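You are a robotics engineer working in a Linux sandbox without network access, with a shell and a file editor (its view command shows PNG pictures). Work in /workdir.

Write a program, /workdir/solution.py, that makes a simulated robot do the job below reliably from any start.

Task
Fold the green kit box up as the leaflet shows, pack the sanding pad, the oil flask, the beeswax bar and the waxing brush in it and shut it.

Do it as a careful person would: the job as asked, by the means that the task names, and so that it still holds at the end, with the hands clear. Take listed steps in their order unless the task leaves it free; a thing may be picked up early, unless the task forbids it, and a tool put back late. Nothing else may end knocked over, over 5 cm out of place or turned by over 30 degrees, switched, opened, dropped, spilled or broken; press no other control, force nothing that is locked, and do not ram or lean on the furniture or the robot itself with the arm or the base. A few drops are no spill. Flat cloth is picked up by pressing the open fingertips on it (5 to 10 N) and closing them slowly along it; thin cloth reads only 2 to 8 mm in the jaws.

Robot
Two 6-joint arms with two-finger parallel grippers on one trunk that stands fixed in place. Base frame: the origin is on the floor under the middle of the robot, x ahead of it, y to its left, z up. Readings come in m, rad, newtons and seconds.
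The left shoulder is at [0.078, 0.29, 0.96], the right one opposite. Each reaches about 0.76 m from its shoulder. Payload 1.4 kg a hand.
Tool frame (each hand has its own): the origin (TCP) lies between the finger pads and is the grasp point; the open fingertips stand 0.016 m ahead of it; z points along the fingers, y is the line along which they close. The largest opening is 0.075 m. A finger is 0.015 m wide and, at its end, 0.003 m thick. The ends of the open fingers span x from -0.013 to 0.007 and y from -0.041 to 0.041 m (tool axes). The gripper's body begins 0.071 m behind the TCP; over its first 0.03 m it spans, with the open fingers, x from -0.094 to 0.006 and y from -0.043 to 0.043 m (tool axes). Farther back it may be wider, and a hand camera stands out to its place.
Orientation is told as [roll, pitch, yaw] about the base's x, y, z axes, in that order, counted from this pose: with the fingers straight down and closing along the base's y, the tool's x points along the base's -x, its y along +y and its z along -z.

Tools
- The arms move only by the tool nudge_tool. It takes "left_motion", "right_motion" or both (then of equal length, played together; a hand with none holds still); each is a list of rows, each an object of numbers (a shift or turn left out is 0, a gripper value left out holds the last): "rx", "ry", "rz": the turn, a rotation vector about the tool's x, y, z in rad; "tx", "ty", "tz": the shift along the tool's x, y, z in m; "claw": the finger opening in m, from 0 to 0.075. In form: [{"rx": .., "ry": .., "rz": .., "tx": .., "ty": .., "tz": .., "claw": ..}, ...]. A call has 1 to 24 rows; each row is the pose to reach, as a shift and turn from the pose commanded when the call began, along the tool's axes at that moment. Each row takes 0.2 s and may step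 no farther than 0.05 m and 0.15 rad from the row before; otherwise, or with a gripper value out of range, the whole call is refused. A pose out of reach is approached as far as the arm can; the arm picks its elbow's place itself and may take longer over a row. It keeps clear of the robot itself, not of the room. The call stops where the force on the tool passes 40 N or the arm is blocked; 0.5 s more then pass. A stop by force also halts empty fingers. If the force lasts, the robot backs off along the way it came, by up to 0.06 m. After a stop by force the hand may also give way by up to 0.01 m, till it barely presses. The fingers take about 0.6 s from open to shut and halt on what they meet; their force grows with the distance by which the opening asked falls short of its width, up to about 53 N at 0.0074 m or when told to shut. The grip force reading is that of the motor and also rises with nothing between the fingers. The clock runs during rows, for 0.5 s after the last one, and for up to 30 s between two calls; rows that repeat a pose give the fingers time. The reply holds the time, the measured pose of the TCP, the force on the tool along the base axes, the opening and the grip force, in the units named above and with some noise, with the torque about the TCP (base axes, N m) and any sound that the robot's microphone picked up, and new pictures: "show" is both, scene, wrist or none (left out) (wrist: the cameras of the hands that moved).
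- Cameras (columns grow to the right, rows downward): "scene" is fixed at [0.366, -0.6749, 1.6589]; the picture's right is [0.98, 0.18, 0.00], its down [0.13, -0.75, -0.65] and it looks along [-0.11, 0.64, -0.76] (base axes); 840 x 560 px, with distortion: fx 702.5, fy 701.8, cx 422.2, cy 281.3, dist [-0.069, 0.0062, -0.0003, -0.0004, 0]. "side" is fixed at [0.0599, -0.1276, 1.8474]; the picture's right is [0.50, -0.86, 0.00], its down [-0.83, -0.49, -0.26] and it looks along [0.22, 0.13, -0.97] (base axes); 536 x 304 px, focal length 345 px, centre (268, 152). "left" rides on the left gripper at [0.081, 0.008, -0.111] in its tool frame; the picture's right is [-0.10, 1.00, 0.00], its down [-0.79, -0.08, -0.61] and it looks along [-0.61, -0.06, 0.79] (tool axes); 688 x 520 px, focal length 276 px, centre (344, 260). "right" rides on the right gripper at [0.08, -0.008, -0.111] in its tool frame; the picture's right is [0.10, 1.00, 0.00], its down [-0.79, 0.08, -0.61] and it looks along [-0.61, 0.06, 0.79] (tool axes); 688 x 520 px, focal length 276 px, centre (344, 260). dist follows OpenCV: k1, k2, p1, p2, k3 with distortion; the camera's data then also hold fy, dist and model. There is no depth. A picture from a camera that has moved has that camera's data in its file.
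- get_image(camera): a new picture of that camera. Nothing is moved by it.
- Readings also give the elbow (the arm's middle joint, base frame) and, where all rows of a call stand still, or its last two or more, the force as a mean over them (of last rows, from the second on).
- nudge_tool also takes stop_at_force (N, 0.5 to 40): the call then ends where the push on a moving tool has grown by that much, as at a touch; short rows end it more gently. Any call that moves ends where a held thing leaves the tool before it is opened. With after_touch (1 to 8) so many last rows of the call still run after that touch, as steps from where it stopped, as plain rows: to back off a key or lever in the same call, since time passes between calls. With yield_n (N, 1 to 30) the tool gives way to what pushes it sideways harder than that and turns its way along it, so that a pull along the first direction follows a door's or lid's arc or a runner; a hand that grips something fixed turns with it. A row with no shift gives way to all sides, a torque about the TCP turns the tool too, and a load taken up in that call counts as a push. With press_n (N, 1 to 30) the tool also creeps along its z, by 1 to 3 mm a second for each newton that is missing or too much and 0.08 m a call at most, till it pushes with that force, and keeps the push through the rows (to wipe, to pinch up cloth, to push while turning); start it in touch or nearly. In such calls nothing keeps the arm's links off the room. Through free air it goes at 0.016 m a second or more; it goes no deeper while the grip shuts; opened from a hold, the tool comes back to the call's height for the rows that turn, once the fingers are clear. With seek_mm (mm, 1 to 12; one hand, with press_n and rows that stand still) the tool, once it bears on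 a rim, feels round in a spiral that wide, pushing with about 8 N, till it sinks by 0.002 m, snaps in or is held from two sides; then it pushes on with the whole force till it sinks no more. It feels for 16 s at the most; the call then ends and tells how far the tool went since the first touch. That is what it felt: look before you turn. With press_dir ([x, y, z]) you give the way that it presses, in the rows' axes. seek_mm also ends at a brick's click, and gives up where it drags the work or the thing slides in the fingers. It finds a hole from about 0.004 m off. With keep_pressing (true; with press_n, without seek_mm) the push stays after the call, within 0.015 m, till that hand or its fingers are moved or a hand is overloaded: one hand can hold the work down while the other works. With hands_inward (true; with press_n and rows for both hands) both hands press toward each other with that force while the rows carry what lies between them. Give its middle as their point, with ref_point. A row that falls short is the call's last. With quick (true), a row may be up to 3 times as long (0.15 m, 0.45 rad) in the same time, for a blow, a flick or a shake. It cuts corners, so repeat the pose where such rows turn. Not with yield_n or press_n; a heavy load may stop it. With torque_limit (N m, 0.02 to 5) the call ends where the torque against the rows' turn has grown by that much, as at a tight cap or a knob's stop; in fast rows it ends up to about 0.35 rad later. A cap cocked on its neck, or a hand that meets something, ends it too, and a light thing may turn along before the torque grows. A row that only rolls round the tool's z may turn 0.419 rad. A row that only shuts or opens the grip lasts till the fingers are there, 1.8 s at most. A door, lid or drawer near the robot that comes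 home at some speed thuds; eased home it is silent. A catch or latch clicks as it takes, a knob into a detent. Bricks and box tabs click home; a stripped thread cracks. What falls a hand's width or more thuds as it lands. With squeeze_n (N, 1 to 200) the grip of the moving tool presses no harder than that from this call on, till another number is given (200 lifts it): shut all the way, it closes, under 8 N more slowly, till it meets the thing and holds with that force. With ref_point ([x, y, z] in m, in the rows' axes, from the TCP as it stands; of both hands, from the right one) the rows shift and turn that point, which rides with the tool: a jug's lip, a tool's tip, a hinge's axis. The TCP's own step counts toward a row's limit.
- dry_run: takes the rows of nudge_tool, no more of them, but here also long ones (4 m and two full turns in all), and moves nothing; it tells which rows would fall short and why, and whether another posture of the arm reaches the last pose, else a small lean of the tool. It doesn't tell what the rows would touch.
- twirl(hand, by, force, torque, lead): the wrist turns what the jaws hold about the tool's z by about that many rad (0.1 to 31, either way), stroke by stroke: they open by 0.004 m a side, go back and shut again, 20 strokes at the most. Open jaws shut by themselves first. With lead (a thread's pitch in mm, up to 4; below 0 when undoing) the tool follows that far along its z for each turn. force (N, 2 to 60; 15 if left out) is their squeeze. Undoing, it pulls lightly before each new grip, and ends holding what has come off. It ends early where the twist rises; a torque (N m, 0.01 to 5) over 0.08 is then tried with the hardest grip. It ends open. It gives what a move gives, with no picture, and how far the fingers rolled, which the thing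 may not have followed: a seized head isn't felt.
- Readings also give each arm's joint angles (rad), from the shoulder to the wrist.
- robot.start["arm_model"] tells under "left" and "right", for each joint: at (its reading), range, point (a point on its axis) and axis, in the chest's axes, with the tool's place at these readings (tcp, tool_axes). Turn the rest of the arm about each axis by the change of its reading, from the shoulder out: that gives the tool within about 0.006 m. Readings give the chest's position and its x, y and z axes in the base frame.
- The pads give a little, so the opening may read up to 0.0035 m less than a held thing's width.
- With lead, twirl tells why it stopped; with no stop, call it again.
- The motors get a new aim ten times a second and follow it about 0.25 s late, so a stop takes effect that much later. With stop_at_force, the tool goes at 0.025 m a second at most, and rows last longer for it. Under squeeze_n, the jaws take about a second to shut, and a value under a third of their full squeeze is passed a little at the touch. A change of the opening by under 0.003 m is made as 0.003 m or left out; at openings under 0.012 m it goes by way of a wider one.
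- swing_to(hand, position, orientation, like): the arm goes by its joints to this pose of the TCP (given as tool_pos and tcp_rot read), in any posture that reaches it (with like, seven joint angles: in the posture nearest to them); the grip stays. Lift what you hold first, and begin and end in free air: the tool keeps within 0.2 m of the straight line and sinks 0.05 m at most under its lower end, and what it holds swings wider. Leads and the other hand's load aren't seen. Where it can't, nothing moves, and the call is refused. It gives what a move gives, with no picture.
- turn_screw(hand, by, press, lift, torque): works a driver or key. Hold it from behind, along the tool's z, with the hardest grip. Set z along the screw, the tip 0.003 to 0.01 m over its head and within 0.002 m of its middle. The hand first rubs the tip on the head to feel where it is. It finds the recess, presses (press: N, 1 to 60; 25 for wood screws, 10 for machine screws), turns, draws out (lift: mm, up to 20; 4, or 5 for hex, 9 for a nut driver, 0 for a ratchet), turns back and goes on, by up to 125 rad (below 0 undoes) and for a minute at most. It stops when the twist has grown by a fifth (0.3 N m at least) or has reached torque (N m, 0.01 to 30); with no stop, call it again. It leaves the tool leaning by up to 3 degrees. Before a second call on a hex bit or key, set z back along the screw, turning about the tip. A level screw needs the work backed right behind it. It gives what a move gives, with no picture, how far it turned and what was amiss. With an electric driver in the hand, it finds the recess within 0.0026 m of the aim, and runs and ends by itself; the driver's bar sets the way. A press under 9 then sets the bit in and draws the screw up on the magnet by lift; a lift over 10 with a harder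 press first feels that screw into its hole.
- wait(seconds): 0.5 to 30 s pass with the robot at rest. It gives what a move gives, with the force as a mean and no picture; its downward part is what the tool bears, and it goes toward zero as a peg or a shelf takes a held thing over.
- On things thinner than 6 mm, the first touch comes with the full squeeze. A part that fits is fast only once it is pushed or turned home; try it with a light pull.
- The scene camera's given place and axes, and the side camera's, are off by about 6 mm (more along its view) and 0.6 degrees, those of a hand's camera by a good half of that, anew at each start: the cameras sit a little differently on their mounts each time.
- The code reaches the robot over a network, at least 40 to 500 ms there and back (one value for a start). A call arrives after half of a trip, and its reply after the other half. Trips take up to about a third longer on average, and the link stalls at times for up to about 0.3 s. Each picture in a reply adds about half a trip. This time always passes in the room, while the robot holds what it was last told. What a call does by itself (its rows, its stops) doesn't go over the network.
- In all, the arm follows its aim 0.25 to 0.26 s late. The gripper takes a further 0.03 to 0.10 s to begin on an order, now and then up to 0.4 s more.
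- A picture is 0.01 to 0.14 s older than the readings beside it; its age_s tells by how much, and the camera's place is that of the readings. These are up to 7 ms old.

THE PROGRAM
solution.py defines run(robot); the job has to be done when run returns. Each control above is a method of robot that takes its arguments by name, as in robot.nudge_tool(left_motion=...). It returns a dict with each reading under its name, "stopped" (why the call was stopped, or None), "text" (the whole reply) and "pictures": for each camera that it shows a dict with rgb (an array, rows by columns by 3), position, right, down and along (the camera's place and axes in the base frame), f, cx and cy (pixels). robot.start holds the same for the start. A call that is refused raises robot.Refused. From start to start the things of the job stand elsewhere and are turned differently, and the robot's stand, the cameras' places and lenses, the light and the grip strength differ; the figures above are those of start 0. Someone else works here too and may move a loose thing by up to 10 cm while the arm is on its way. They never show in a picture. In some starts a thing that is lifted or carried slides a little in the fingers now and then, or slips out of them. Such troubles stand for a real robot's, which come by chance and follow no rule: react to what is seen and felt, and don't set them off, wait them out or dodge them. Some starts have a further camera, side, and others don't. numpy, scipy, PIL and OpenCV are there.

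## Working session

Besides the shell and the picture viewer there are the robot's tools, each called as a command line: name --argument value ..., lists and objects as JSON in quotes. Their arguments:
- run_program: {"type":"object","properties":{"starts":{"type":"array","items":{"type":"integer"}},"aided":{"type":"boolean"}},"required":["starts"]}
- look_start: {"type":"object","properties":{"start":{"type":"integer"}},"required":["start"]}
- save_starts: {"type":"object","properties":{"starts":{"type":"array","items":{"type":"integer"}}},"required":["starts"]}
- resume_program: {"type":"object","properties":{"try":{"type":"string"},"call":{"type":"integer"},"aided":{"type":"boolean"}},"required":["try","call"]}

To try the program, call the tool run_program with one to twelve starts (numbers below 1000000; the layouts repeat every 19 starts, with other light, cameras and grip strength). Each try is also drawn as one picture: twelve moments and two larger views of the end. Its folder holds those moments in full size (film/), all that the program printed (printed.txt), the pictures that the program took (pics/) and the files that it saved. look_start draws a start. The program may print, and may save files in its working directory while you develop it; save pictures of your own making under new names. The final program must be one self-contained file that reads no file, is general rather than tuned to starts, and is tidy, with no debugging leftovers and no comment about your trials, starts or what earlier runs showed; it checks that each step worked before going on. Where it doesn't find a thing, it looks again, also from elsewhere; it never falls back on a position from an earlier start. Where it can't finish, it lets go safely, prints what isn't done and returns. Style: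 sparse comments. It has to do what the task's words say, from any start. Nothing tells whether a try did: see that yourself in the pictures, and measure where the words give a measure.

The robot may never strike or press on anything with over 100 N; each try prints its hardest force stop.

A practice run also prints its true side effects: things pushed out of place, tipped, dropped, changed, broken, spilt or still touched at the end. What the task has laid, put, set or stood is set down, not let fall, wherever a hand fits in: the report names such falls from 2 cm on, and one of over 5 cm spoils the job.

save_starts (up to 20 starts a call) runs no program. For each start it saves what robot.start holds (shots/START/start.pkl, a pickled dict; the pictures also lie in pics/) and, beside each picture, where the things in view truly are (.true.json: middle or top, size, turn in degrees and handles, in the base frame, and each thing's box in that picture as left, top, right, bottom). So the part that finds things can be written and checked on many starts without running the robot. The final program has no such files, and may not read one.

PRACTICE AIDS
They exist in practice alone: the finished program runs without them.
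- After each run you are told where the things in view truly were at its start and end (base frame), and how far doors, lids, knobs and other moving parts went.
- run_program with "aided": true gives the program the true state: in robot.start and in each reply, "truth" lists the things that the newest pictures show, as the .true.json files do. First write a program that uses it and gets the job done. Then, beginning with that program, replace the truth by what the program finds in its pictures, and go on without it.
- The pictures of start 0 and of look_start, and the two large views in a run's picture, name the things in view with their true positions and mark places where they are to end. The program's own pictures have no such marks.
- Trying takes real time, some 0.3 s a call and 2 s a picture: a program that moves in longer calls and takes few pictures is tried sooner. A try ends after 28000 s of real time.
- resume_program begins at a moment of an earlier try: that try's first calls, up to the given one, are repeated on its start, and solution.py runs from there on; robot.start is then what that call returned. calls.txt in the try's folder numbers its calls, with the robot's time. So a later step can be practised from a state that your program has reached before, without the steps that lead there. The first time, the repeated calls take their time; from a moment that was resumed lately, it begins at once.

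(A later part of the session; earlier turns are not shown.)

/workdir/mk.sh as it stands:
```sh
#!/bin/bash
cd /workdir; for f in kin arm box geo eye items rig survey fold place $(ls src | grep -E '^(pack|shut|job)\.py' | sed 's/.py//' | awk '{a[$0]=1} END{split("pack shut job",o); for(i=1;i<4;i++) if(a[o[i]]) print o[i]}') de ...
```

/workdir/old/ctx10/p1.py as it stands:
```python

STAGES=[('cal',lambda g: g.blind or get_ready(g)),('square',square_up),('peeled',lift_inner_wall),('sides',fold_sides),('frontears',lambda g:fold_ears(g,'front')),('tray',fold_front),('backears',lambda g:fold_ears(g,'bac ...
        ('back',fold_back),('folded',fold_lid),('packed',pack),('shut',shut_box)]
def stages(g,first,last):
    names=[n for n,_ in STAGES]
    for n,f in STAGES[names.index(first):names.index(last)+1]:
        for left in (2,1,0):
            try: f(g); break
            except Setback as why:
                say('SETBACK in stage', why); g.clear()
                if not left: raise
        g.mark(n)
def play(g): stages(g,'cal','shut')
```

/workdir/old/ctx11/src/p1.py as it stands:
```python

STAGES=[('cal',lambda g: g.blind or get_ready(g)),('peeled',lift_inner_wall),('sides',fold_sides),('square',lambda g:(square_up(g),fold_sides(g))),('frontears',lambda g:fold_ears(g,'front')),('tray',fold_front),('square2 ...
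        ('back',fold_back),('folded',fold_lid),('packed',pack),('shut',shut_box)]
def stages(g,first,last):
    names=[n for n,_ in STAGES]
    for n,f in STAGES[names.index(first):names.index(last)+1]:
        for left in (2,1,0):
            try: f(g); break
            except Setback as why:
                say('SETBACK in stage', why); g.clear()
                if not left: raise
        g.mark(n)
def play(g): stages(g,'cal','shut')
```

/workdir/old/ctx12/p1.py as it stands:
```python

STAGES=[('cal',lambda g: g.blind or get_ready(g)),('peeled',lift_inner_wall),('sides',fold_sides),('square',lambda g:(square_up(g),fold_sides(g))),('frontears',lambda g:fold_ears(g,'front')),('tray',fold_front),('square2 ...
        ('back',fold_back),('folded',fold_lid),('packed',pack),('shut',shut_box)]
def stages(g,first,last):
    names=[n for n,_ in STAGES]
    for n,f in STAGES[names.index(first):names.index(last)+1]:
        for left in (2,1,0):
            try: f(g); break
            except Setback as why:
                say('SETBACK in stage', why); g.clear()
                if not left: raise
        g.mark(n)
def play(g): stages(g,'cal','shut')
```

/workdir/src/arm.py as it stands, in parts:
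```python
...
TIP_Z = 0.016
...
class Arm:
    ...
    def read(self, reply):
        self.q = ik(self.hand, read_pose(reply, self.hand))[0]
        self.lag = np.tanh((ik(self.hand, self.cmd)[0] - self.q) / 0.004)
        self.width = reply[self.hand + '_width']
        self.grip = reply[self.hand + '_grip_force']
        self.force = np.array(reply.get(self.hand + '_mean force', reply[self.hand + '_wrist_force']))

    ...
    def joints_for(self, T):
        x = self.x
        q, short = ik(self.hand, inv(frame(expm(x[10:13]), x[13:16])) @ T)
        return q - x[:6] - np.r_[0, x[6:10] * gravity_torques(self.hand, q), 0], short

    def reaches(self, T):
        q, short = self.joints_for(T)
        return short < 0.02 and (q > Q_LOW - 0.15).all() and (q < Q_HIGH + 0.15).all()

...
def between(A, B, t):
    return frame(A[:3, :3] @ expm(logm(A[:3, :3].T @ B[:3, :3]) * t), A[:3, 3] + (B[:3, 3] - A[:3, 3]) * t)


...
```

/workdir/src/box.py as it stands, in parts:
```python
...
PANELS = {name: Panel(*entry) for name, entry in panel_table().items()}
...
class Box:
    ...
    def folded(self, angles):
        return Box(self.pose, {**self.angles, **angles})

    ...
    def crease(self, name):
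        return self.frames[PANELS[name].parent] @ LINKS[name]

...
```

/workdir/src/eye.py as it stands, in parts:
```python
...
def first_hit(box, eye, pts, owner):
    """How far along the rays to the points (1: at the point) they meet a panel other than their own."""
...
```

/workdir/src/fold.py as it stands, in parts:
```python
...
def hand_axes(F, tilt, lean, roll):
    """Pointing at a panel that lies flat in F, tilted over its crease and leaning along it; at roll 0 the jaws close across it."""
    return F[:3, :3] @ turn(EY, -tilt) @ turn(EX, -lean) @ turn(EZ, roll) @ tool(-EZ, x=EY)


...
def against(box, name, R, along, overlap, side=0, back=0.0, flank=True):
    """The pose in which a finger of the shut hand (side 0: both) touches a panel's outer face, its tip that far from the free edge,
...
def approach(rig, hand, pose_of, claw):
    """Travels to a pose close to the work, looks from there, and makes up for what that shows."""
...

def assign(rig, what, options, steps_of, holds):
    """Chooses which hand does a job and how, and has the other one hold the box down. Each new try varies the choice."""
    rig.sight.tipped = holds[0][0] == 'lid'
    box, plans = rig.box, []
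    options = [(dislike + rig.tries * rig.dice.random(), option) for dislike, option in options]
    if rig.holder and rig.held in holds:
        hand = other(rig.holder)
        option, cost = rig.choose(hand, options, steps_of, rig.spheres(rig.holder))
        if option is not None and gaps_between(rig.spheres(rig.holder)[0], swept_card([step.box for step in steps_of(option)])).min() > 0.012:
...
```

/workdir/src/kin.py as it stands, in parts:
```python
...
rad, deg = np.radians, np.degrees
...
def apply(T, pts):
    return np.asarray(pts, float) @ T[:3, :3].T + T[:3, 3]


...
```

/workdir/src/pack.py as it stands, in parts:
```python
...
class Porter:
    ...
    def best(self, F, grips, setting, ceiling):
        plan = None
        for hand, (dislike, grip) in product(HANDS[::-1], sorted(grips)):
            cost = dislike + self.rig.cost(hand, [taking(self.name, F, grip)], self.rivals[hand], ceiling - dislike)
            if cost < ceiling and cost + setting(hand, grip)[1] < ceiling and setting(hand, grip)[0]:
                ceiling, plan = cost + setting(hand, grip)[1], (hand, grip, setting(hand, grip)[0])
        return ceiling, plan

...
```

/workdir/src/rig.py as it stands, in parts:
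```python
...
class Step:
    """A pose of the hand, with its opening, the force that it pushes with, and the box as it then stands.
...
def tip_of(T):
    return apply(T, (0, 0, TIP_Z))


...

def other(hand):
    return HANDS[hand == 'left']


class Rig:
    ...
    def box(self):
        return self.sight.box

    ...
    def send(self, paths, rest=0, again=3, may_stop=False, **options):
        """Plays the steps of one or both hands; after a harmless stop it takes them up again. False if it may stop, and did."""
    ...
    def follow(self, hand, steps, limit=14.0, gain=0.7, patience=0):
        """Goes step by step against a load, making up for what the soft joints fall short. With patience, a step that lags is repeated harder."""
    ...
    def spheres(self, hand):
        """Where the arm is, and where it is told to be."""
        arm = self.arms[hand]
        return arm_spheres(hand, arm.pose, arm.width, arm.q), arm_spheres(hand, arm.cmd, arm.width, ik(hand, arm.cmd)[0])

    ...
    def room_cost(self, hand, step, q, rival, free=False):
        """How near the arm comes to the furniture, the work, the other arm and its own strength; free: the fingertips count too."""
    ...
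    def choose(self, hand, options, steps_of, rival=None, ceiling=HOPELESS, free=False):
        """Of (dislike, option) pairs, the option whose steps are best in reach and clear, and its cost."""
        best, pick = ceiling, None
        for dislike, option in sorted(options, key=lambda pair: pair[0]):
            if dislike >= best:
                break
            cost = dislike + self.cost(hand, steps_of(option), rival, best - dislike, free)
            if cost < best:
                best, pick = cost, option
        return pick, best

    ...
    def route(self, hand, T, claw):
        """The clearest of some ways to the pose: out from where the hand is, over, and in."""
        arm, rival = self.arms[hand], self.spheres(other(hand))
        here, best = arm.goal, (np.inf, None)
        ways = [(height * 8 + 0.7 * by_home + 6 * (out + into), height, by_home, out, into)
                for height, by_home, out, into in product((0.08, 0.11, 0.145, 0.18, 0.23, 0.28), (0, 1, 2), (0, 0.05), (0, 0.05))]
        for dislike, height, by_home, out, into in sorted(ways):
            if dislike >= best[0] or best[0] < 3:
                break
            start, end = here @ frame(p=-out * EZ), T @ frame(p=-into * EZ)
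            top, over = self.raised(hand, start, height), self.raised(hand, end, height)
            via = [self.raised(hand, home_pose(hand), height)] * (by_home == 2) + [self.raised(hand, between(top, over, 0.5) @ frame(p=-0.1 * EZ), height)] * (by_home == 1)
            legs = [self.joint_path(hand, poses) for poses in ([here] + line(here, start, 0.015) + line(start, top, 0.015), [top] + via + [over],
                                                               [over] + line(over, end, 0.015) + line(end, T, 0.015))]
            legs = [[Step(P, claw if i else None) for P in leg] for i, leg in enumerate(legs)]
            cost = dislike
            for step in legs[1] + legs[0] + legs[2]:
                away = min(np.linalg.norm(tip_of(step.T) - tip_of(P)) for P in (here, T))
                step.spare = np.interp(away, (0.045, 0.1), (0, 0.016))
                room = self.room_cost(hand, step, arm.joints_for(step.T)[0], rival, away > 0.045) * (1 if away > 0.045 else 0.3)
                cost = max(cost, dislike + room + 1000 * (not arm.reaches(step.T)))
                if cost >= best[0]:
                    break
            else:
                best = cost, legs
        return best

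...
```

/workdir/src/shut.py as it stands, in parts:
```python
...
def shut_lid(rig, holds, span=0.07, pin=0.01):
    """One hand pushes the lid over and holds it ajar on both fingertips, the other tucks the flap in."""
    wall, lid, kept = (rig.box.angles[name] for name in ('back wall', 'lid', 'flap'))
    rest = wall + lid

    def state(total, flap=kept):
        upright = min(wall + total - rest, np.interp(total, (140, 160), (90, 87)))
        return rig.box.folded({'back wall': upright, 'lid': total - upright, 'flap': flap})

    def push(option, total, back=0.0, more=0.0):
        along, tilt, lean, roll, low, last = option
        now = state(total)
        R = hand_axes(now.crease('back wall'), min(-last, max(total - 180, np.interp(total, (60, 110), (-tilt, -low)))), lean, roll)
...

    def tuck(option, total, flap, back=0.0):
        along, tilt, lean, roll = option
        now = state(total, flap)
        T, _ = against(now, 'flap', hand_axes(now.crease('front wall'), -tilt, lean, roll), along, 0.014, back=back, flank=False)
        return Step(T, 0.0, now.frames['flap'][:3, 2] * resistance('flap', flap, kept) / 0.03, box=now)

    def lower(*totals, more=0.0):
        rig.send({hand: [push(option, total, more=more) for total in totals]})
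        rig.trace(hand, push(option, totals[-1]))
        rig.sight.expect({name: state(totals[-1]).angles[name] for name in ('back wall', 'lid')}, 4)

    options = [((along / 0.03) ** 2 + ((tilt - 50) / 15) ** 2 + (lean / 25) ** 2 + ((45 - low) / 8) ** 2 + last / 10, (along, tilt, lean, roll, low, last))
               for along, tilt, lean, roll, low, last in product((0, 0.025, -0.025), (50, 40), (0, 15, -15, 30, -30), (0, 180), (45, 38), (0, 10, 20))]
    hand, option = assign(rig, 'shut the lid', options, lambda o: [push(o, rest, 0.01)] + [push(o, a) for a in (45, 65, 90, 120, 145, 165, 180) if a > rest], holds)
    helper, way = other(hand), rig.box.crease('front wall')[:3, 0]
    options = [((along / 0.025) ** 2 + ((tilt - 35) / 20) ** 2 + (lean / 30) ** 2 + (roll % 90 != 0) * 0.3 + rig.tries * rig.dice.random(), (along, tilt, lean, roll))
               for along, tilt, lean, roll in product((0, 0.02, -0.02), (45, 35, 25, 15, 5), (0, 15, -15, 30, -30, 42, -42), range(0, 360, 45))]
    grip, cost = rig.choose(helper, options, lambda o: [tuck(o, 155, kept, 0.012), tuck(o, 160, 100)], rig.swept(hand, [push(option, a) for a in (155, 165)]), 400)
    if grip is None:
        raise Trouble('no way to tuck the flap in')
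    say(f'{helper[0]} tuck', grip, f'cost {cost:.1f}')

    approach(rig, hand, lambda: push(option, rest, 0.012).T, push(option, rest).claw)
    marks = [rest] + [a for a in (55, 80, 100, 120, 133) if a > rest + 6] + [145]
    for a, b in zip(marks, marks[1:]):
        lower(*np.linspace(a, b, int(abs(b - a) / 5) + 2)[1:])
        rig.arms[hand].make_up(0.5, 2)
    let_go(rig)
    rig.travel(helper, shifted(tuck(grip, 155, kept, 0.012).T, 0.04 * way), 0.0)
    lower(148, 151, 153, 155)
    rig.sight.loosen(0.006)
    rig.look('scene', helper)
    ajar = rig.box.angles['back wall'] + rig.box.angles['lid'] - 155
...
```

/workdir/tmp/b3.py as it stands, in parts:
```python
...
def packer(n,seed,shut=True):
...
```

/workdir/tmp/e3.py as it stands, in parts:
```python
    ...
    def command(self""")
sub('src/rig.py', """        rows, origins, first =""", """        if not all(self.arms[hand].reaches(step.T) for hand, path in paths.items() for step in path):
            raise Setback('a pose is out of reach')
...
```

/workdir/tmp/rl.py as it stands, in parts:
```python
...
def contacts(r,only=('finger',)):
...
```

```bash
cd /workdir; python3 - <<'E'
import sys; sys.path.insert(0,'tmp'); from ed import *
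sub('src/rig.py',"""            cost = dislike
            for step in legs[1]""","""            dislike += 15 * any(pierces(self.box, A, B, width) for A, B, width in ((here, start, arm.width), (start, top, arm.width), (over, end, opening), (end, T, opening)))
            cost = dislike
            for step in legs[1]""")
sub('src/rig.py',"here, best = arm.goal, (np.inf, None)","here, best, opening = arm.goal, (np.inf, None), arm.width if claw is None else claw")
sub('src/rig.py',"""        for dislike, height, by_home, out, into in sorted(ways):
            if dislike >= best[0] or best[0] < 3:
                break
""","""        for dislike, height, by_home, out, into in sorted(ways):
            if dislike >= best[0] or best[0] < 3:
                break
""")
sub('src/rig.py',"def other(hand):",'''def pierces(box, A, B, width):
    """Whether a fingertip goes through the card on the straight way between two poses."""
    tips = [(0.002, side * width / 2, TIP_Z) for side in (1, -1)]
    return any(first_hit(box, apply(A, tip), apply(B, [tip]), -1)[0] < 1 for tip in tips)


def other(hand):''')
sub('src/shut.py',"    def tuck(option, total, flap, back=0.0):",'''    def prop(option, angle, back=0.0):
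        along, tilt, lean, roll, low, _ = option
        now = rig.box.folded({'back wall': angle})
        R = hand_axes(now.crease('back wall'), -np.interp(angle + lid, (60, 110), (tilt, low)), lean, roll)
        T, _ = against(now, 'lid', R, along, PANELS['lid'].length - pin - 0.004, back=back, flank=False)
        return Step(T, 0.0, (back <= 0) * 4 * now.frames['back wall'][:3, 2], box=now)

    def steps_of(option):
        first = [prop(option, wall, 0.012), prop(option, 90)] if bent else [push(option, rest, 0.012)]
        return first + [push(option, total) for total in (45, 65, 90, 120, 145, 165, 180) if total > start]

    def tuck(option, total, flap, back=0.0):''')
sub('src/shut.py',"""    rest = wall + lid
""","""    # A lid that is bent already is pushed at its crease till the back wall stands, or its wings would sweep the ears along.
    rest, bent = wall + lid, lid > 27 and wall < 75
    start = max(135, 92 + lid) if bent else rest
""")
sub('src/shut.py',"(0, 0.025, -0.025), (50, 40), (0, 15","(0, 0.025, -0.025), (50, 40, 62), (0, 15")
sub('src/shut.py',"options, lambda o: [push(o, rest, 0.01)] + [push(o, a) for a in (45, 65, 90, 120, 145, 165, 180) if a > rest], holds)","options, steps_of, holds)")
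cut('src/shut.py',"    approach(rig, hand, lambda: push(option, rest, 0.012).T","    for a, b in zip(marks",'''    approach(rig, hand, lambda: steps_of(option)[0].T, steps_of(option)[0].claw)
    if bent:
        rig.follow(hand, [prop(option, angle) for angle in np.linspace(wall, 90, 7)], limit=4)
        upright, spread = prop(option, 90), push(option, start)
        rig.send({hand: [Step(between(upright.T, spread.T, t), t * span, upright.push) for t in np.linspace(0, 1, 6)]})
    marks = [start] + [a for a in (55, 80, 100, 120, 133) if a > start + 6] + [145]
''')
E
./mk.sh p1; cat > tmp/t1.py <<'E'
exec(open('/workdir/tmp/b3.py').read().split("if __name__")[0])
_t=Rig.travel; _s=Rig.send
def tr(g,h,T,claw=None):
    c,legs=g.route(h,T,claw)
    if c>30:
        a=g.arms[h]; print('BAD',c,'target',deg(a.joints_for(T)[0]),a.joints_for(T)[1],tip_of(T)*1000,'from',tip_of(a.goal)*1000)
        for i,leg in enumerate(legs):
            for s in leg:
                q,sh=a.joints_for(s.T); rc=g.room_cost(h,s,q,g.spheres(other(h)),True)
                if not a.reaches(s.T) or rc>c/2: print(i,deg(q),round(sh,3),(tip_of(s.T)*1000).round(),round(rc),{k:round(v*1000) for k,v in g.tight.items() if v<0})
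    _t(g,h,T,claw)
def sd(g,paths,*a,**k):
    r=g.robot.robot; r.touch={}; x=_s(g,paths,*a,**k)
    if g.carrying: print('  ',g.calls,[(tip_of(g.arms[h].pose)*1000).round() for h in paths],round(g.arms[g.carrying[0]].width*1000),sorted({(a,b) for a,b in r.touch if g.wanted not in b}),contacts(r)[:150])
    if g.calls>45: raise SystemExit
    return x
Rig.travel=tr; Rig.send=sd
print(packer(6,6,False))
E
export OMP_NUM_THREADS=1 OPENBLAS_NUM_THREADS=1; (timeout 280 python3 tmp/t1.py 2>&1 | cut -c1-250 | head -40) & time timeout 280 python3 tmp/b3.py 18 2>&1 | tail -12 | cut -c1-400; wait
```

```text
fw=90 wt=89 iw=91 bw=17 fl=52 ls=89 lw=88 lfe=90 lbe=84 rs=89 rw=88 rfe=90 rbe=84 
r carry oil flask (0, -12, -10) [-40.  22.] (0, 13) cost 7.1
  grip 37 20.0
   22 [array([ 568., -103.,  793.])] 37 [] wt-lfe 1N@[51, 72, 51]; wt-rfe 1N@[-51, 72, 51]; of-r1_16 20N@[161, -289, 57]; of-r-1_16 21N@[136, -323, 66]
   23 [array([364., 223., 822.])] -1 [] wt-lfe 1N@[51, 72, 51]; wt-rfe 1N@[-51, 72, 51]
   25 [array([193., 227., 811.])] -1 [] wt-lfe 1N@[51, 72, 51]; wt-rfe 1N@[-51, 72, 51]
   26 [array([199., 223., 787.])] -1 [] wt-lfe 1N@[51, 72, 51]; wt-rfe 1N@[-51, 72, 51]
   27 [array([199., 225., 770.])] -1 [] wt-lfe 1N@[51, 72, 51]; wt-rfe 1N@[-51, 72, 51]
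   28 [array([197., 226., 760.])] -1 [] wt-lfe 1N@[51, 72, 51]; wt-rfe 1N@[-51, 72, 51]
   29 [array([197., 226., 757.])] -1 [] wt-lfe 1N@[51, 72, 51]; wt-rfe 1N@[-51, 72, 51]
SETBACK the oil flask has slipped out
  SWING right None
l carry beeswax bar (0, -22, -10) [40. 22.] (0, 0) cost 3.6
BAD 172.413461300223 target [-14.7  10.2 104.8  64.9  -0.  -14.7] -0.15431037988750101 [ 320. -380.  914.] from [196.8 226.5 822.5]
0 [75.5 42.3 80.1 31.7 12.4 72.2] -0.084 [193. 222. 833.] 224 {'stand': -36}
0 [75.9 40.4 80.9 33.  12.5 72.5] -0.086 [189. 218. 844.] 174 {'stand': -34}
0 [76.2 38.4 81.5 34.3 12.7 72.9] -0.087 [185. 213. 855.] 171 {'stand': -33}
0 [76.6 36.6 82.  35.8 12.8 73.2] -0.089 [181. 209. 866.] 171 {'stand': -33}
0 [76.6 36.6 82.  35.8 12.8 73.2] -0.089 [181. 209. 866.] 171 {'stand': -33}
  TRAVEL right cost 172
pk n18 s18 moved 0 bw=17 fl=52 lw=88 lbe=84 rw=88 rbe=84 touch [] [[-40,22,12],[40,-29,12],[-39,-31,12],[40,24,12]] SHUT bw=87 li=94 fl=83 tries 1
real	1m6.547s
user	1m24.882s
sys	0m0.457s
```

```bash
cd /workdir; ls; wc -l src/*.py; cat mk.sh; cat src/p1.py
```

```text
__pycache__
lg.sh
mk.sh
old
pics
pl.sh
res.sh
runs
sheet.py
shots
sim.py
solution.py
src
start0
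sum.sh
tmp
tr.sh
   134 src/arm.py
    78 src/box.py
     2 src/caldata.py
   132 src/dev.py
   365 src/eye.py
   419 src/fold.py
    59 src/geo.py
   114 src/items.py
   147 src/job.py
   103 src/kin.py
    13 src/p1.py
     1 src/p2.py
   288 src/pack.py
   101 src/place.py
   353 src/rig.py
   133 src/shut.py
   160 src/survey.py
  2602 total
#!/bin/bash
cd /workdir; for f in kin arm box geo eye items rig survey fold place $(ls src | grep -E '^(pack|shut|job)\.py' | sed 's/.py//' | awk '{a[$0]=1} END{split("pack shut job",o); for(i=1;i<4;i++) if(a[o[i]]) print o[i]}') dev "$@"; do cat src/$f.py; done > solution.py; python3 -m py_compile solution.py

STAGES=[('cal',lambda g: g.blind or get_ready(g)),('peeled',lift_inner_wall),('sides',fold_sides),('frontears',lambda g:fold_ears(g,'front')),('tray',fold_front),('square2',lambda g:(make_room(g),square_up(g))),('backears',lambda g:fold_ears(g,'back')),
        ('back',fold_back),('folded',fold_lid),('packed',pack),('shut',shut_box)]
def stages(g,first,last):
    names=[n for n,_ in STAGES]
    for n,f in STAGES[names.index(first):names.index(last)+1]:
        for left in (2,1,0):
            try: f(g); break
            except Setback as why:
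                say('SETBACK in stage', why); g.clear()
                if not left: raise
        g.mark(n)
def play(g): stages(g,'cal','shut')
```

```bash
cd /workdir; cat src/pack.py
```

```text
# ---------------------------------------------------------------- packing
ROOM = np.array([(-0.085, -0.072), (0.085, 0.06)])  # of the tray's floor, clear of where the wings and the flap come down
BERTHS = [(x, y) for y in (0.022, -0.031) for x in (0.04, -0.04)]
SQUEEZE = 20


def corners(name, F):
    return apply(F, list(product(*zip(ITEMS[name].low, ITEMS[name].high))))


def is_packed(rig, name):
    p = apply(inv(rig.box.pose), corners(name, rig.items[name]))[:, :2]
    return (p > ROOM[0]).all() and (p < ROOM[1]).all()


def filling(name, F):
    """The item as spheres."""
    item = ITEMS[name]
    pts = list(product(np.linspace(-1, 1, 5) * (item.high[0] - 0.008), np.linspace(-1, 1, 3) * (item.high[1] - 0.008), [0.01]))
    return np.c_[apply(F, pts), np.full(len(pts), 0.009)]


def berths(rig, name):
    """Free places in the tray, each with a dislike: those of two rows of two, else any other, else on top of the rest."""
    floor = rig.box.pose @ frame(p=CARD * EZ)
    rows = [(-20 * y, floor @ frame(p=(x, y, 0))) for x, y in BERTHS]
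    others = [(2.0, floor @ frame(turn(EZ, yaw), (x, y, 0))) for x, y, yaw in product(np.linspace(-0.06, 0.06, 7), np.linspace(-0.045, 0.035, 6), (0, 90))]
    for places in (rows, others):
        places = [(dislike, F) for dislike, F in places if rig.item_gaps(filling(name, F)).min() > 0.001
                  and (np.abs(apply(inv(floor), corners(name, F))[:, :2] - ROOM.mean(0)) < np.diff(ROOM, axis=0) / 2 - 0.004).all()]
        if places:
            return places[:8]
    return [(0.0, F @ frame(p=ITEMS[under].height * EZ)) for under, F in rig.items.items() if under != name and is_packed(rig, under)]


def way_stations(rig):
    """Free places on the table."""
    wall, places = rig.leaflet[0, 3], []
    for x, y in product(np.arange(wall - DEPTH + 0.06, wall - 0.05, 0.04), np.arange(rig.span[0], rig.span[1] - 0.04, 0.04)):
        column = np.array([(x, y, TABLE + z, 0.04) for z in np.arange(0.01, 0.15, 0.03)])
        if min(rig.box.gaps(column).min(), rig.item_gaps(column).min()) > 0.015:
            places += [frame(turn(EZ, yaw), (x, y, TABLE)) for yaw in range(0, 180, 45)]
    return places


def grip_pose(name, grip):
    """The hand's pose in the item's frame, and the item's width between the jaws."""
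    item, (yaw, pitch, roll) = ITEMS[name], grip
    width, middle = (item.width, item.middle) if yaw % 180 == 0 else (item.length, 0.0)
    T = at_point(turn(EZ, yaw) @ DOWN @ turn(EY, pitch) @ turn(EX, roll), (middle, 0, 0.01), (-0.001, 0, 0.008))
    return shifted(T, EZ * (0.004 - apply(T, finger_points(width + 0.008, 0))[:, 2].min())), width


def taking(name, F, grip, lift=0.0, room=0.022):
    T, width = grip_pose(name, grip)
    return Step(shifted(F @ T, lift * EZ), min(OPEN, width + room), exempt=0.012)


def leaving(name, hand, grip, place, lift=0.0, slip=0.0):
    """Where the reach asks for it, the hand leans toward its arm, and the item comes down on an edge."""
    G, flip, lean = place
    own, width = grip_pose(name, grip)
    own = shifted(own, -slip * EX)
    F = frame(turn(unit(np.cross(EZ, BASES[hand] - G[:3, 3])), lean) @ G[:3, :3] @ turn(EZ, flip), G[:3, 3])
    lowest = min(corners(name, F)[:, 2].min(), apply(F @ own, finger_points(width + 0.008, 0))[:, 2].min() - 0.002)
    return Step(shifted(F @ own, (G[2, 3] - lowest + lift) * EZ), min(OPEN, width + 0.01), exempt=0.012, spare=0.005)


class Porter:
    """Weighs the ways to carry an item. A plan is a hand, its grip and a place."""

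    def __init__(self, rig, name):
        self.rig, self.name = rig, name
        self.rivals = {hand: rig.swept(other(hand), [Step(home_pose(other(hand)))]) for hand in HANDS}
        self.across = [((pitch / 25) ** 2 + (roll / 6) ** 2 + rig.tries * rig.dice.random(), (yaw, pitch, roll))
                       for yaw, pitch, roll in product((0, 180), (0, 12, -12, 22, -22, 30, -30, -40), (0, 10, -10))]
        self.lengthwise = [(10 + (pitch / 25) ** 2 + rig.tries * rig.dice.random(), (yaw, pitch, 0))
                           for yaw, pitch in product((90, 270), (0, 15, -15, 30, -30, 40, -40, -50, -60)) if ITEMS[name].length < 0.069]

    def setting(self, places):
        """Gives for a hand and its grip the best of these places, and its cost."""
        options = [(dislike + (lean / 11) ** 2, (G, flip, lean)) for dislike, G in places for flip in (0, 180) for lean in (0, 13, 25)]
        return cache(lambda hand, grip: self.rig.choose(hand, options, lambda place: [leaving(self.name, hand, grip, place, lift) for lift in (0, 0.045)],
                                                        self.rivals[hand], 30))

    def best(self, F, grips, setting, ceiling):
        plan = None
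        for hand, (dislike, grip) in product(HANDS[::-1], sorted(grips)):
            cost = dislike + self.rig.cost(hand, [taking(self.name, F, grip)], self.rivals[hand], ceiling - dislike)
            if cost < ceiling and cost + setting(hand, grip)[1] < ceiling and setting(hand, grip)[0]:
                ceiling, plan = cost + setting(hand, grip)[1], (hand, grip, setting(hand, grip)[0])
        return ceiling, plan

    def to_tray(self):
        """The plan that gets the item into the tray, or else to where it can be taken there from."""
        rig, name = self.rig, self.name
        F, into_tray = rig.items[name], self.setting(berths(rig, name))
        cost, plan = self.best(F, self.across, into_tray, 18 + 8 * rig.tries)
        if cost > 6.5:
            level = [option for option in self.across if option[1][2] == 0]
            stations = [(self.best(G, level, into_tray, min(12, cost - 3)), G) for G in way_stations(rig)]
            stations = [(onward + 2, G) for (onward, found), G in stations if found]
            cost, plan = min((cost, plan), self.best(F, self.across + self.lengthwise, self.setting(stations), cost), key=lambda pair: pair[0])
        if plan: say(f'{plan[0][0]} carry {name}', plan[1], (apply(inv(rig.box.pose), plan[2][0][:3, 3])[:2] * 1000).round(), plan[2][1:], f'cost {cost:.1f}')
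        return plan

    def aside(self, goal):
        """The plan that gets the item well away from where the box is to lie."""
        box, places = self.rig.box.moved(goal), []
        for G in way_stations(self.rig):
            room = box.gaps(filling(self.name, G)).min()
            if room > 0.03:
                places.append((max(0, 0.07 - room) / 0.015 + ((G[0, 3] - 0.38) / 0.1) ** 2, G))
        cost, plan = self.best(self.rig.items[self.name], self.across, self.setting(places), 18)
        if plan: say(f'{plan[0][0]} carry {self.name} aside', plan[1], (plan[2][0][:2, 3] * 1000).round(), plan[2][1:], f'cost {cost:.1f}')
        return plan


def draw_nearer(rig, name):
    """Hooks the shut fingers over an item that can't be gripped where it lies, and draws it toward the arm."""
    item, hand = ITEMS[name], HANDS[int(rig.items[name][1, 3] < 0)]

    def hooked(option, drawn=0.0, lift=0.0, down=0.0):
        aside, swing, lean, roll, over = option
        F = rig.items[name]
        home = deg(np.arctan2(*(BASES[hand] - F[:3, 3])[1::-1]))
        way, R = turn(EZ, home + aside) @ EX, turn(EZ, home + swing) @ turn(EY, lean) @ turn(EZ, roll) @ DOWN
        rim = (item.high[:2] / (np.abs(way @ F[:3, :2]) + 1e-6)).min() * (over > 0)
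        own = (0.004 if R[2, 0] < 0 else -0.003, 0, TIP_Z - over)
        return Step(at_point(R, F[:3, 3] + (item.height + lift) * EZ + (drawn - rim) * way, own), 0.0, -down * (EZ - 0.4 * way * (drawn > 0)), own)

    def free(option):
        path = [shifted(rig.items[name], hooked(option, drawn).T[:3, 3] - hooked(option).T[:3, 3]) for drawn in (0.03, 0.06, 0.09)]
        return all(min(rig.item_gaps(filling(name, F)).min(), rig.box.gaps(filling(name, F)).min()) > 0 for F in path)

    options = [((aside / 20) ** 2 + (swing / 25) ** 2 + (lean / 50) ** 2 + 4 * (not over) + rig.tries * rig.dice.random(), (aside, swing, lean, roll, over))
               for aside, swing, lean, roll, over in product((0, 20, -20, 40, -40), (0, 15, -15), (20, 35, 45, 53, 61), range(0, 360, 45), (0.011, 0))]
    option, cost = rig.choose(hand, [pair for pair in options if free(pair[1])], lambda o: [hooked(o, 0, 0.02), hooked(o, 0, 0, 5), hooked(o, 0.09)])
    if option is None:
        raise Setback(f'no way to get at the {name}')
    say(f'{hand[0]} draw {name}', option, f'cost {cost:.1f}')
    rig.worker = hand
    rig.park(other(hand))
    rig.travel(hand, hooked(option, 0, 0.03).T, 0.0)
    see_items(rig, hand, [name], 3.5)
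    rig.follow(hand, [hooked(option, 0, lift) for lift in (0.02, 0.008, 0.003)], limit=2)
    rig.send({hand: [hooked(option, 0, 0, down) for down in (2, 4, 5)] + [hooked(option, drawn, 0, 5) for drawn in np.arange(0.005, 0.091, 0.007)]})
    rig.trace(hand, hooked(option, 0.09))
    rig.ease(hand, [hooked(option, 0.088, lift) for lift in (0, 0.01, 0.03, 0.05)], rows=4)
    rig.items[name] = shifted(rig.items[name], hooked(option, 0.085).T[:3, 3] - hooked(option).T[:3, 3])


def pick_up(rig, name, hand, grip):
    """Grips the item, and tells whether it lay the other way round than thought."""
    arm, item, planned = rig.arms[hand], ITEMS[name], rig.items[name]
    rig.park(other(hand))
    above = taking(name, planned, grip, 0.04)
    rig.travel(hand, above.T, above.claw)
    for lift in (0.022, None):
        seen = see_items(rig, hand, [name], 3.5).get(name)
        if seen is None and lift:
            raise Setback(f'the {name} is not where it was')
        if seen is not None:
            backward = seen[:3, 0] @ planned[:3, 0] < 0
            F = seen @ item.reversed if backward else seen
        if np.linalg.norm(F[:3, 3] - planned[:3, 3]) > 0.03 or F[:3, 0] @ planned[:3, 0] < 0.95:
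            raise Setback(f'the {name} has moved')
        if lift:
            rig.follow(hand, [taking(name, F, grip, lift)] * 2, limit=3)
    rig.follow(hand, [taking(name, F, grip, lift) for lift in (0.012, 0.003, 0)], limit=2)
    rig.trace(hand, taking(name, F, grip))
    if (tip_of(arm.pose) - tip_of(arm.goal))[2] > 0.008:
        raise Setback(f'a finger has come down on the {name}')
    rig.send({hand: [Step(arm.goal, 0.0)]}, rest=2, squeeze_n=SQUEEZE)
    rig.ease(hand, [Step(arm.goal)], rows=2)
    say('  grip', round(arm.width * 1000), arm.grip)
    if arm.width < 0.008:
        raise Setback(f'the jaws missed the {name}')
    rig.carrying = hand, apply(inv(arm.goal), filling(name, F)[1::3, :3])
    return backward


def look_past(rig, name, hand, grip, backward):
    """Looks at the box past the item in the hand. Gives by how much that lies farther along itself than the grip was meant."""
    item, picture, C = ITEMS[name], rig.pictures(hand)[0], rig.sight.camera(hand)
    F = rig.arms[hand].pose @ inv(grip_pose(name, grip)[0])
    ends = item.reversed if backward else np.eye(4)
    match = Match(picture, C, rig.box, item, F, colours(picture))
    slip = max(np.arange(-0.02, 0.021, 0.002), key=lambda slip: match.score(F @ frame(p=slip * EX) @ ends) * (1 - 20 * slip ** 2))
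    slip = slip * (match.fit(F @ frame(p=slip * EX) @ ends) > 0.15 and grip[0] % 180 == 0) + ends[0, 3]
    say(f'  slip {slip * 1000:.0f} fit {match.fit(F @ frame(p=(slip - ends[0, 3]) * EX) @ ends):.2f}', rig.true_slip(name, F))
    picture.hide(C, filling(name, F @ frame(p=slip * EX)), 0.006)
    rig.sight.loosen(0.002)
    if rig.sight.fit(picture) < 0.6 and not rig.look('scene', 'side') and find_box(rig, rig.pictures('scene', 'side') + [picture]) < 0.6:
        raise Setback('the box is not where it was')
    return slip


def set_down(rig, name, hand, grip, backward, place):
    arm, home = rig.arms[hand], inv(rig.box.pose) @ place[0]
    rig.send({hand: [Step(rig.raised(hand, arm.goal, height)) for height in (0.015, 0.03, 0.05)]})
    rig.travel(hand, rig.raised(hand, leaving(name, hand, grip, place).T, 0.09))
    slip = look_past(rig, name, hand, grip, backward)
    if np.abs(home[:2, 3]).max() < 0.07:
        place = rig.box.pose @ home, *place[1:]
    if np.linalg.norm((tip_of(arm.goal) - tip_of(leaving(name, hand, grip, place).T))[:2]) > 0.05:
        rig.travel(hand, rig.raised(hand, leaving(name, hand, grip, place).T, 0.09))
    steps = [Step(leaving(name, hand, grip, place, lift, slip).T) for lift in (0.055, 0.035, 0.015, 0.004, 0)]
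    rig.follow(hand, [step for step in steps if arm.joints_for(step.T)[1] < -0.003] or steps[-1:], limit=3)
    rig.trace(hand, steps[-1])
    if arm.width < 0.008:
        raise Setback(f'the {name} has slipped out')
    if (tip_of(arm.pose) - tip_of(arm.goal))[2] > 0.016:
        raise Setback(f'the {name} does not go down')
    rig.carrying, rig.items[name] = None, place[0] @ frame(turn(EZ, place[1] + 180 * backward))
    rig.send({hand: [Step(arm.goal, arm.width + 0.012)]}, rest=2, squeeze_n=200)
    rig.ease(hand, [Step(rig.raised(hand, arm.goal, height)) for height in (0.012, 0.03, 0.05, 0.07)], rows=4)
    rig.wanted = None
    see_items(rig, hand, [name], 2)


def carry(rig, name, hand, grip, place):
    rig.worker = hand
    backward = pick_up(rig, name, hand, grip)
    back = rig.items[name] @ frame(turn(EZ, 180 * backward)), 0, 0
    for goal in (place, place, back, back):
        try:
            return set_down(rig, name, hand, grip, backward, goal)
        except Setback as why:
            if not rig.carrying or rig.arms[hand].width < 0.008:
                raise
            say('SETBACK', why)
            rig.ease(hand, [Step(rig.arms[hand].goal)], rows=2)
    raise Setback(f'could not set the {name} down')


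def make_room(rig):
    """Puts an item aside that keeps the box from a much better place."""
    let_go(rig)
    for rig.tries in range(3):
        rig.wanted = None
        now, trials = best_place(rig)[0], []
        for rig.wanted in ITEMS if now > 4 else ():
            trials.append((*best_place(rig), rig.wanted))
        cost, goal, rig.wanted = min(trials, key=lambda trial: trial[0], default=(now, None, None))
        plan = cost < now - 3 and goal is not None and Porter(rig, rig.wanted).aside(goal)
        if not plan:
            break
        try:
            carry(rig, rig.wanted, *plan)
        except Setback as why:
            say('SETBACK', why)
            rig.rise(rig.worker)
            find_items(rig, ITEMS)
    rig.wanted = None


def pack(rig):
    let_go(rig)
    failures, unsure = dict.fromkeys(ITEMS, 0), list(ITEMS)
    for _ in range(22):
        try:
            find_items(rig, unsure)
            unsure = []
            if all(is_packed(rig, name) for name in ITEMS):
                look_down_at(rig, HANDS[int(rig.box.pose[1, 3] < 0)], rig.box.pose[:3, 3])
                see_items(rig, rig.worker, ITEMS)
            loose = [name for name in ITEMS if not is_packed(rig, name)]
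            if not loose:
                return
            name = rig.wanted = min(loose, key=lambda name: (failures[name], -rig.items[name][1, 3]))
            rig.tries, unsure = failures[name], [name]
            failures[name] += 1
            plan = Porter(rig, name).to_tray()
            if plan:
                carry(rig, name, *plan)
                unsure = []
            elif rig.tries or len(loose) == 1:
                draw_nearer(rig, name)
            else:
                unsure = []
        except Setback as why:
            say('SETBACK', why)
            rig.rise(rig.worker)
        rig.wanted = None
    raise Trouble('could not pack the ' + ', the '.join(name for name in ITEMS if not is_packed(rig, name)))
```

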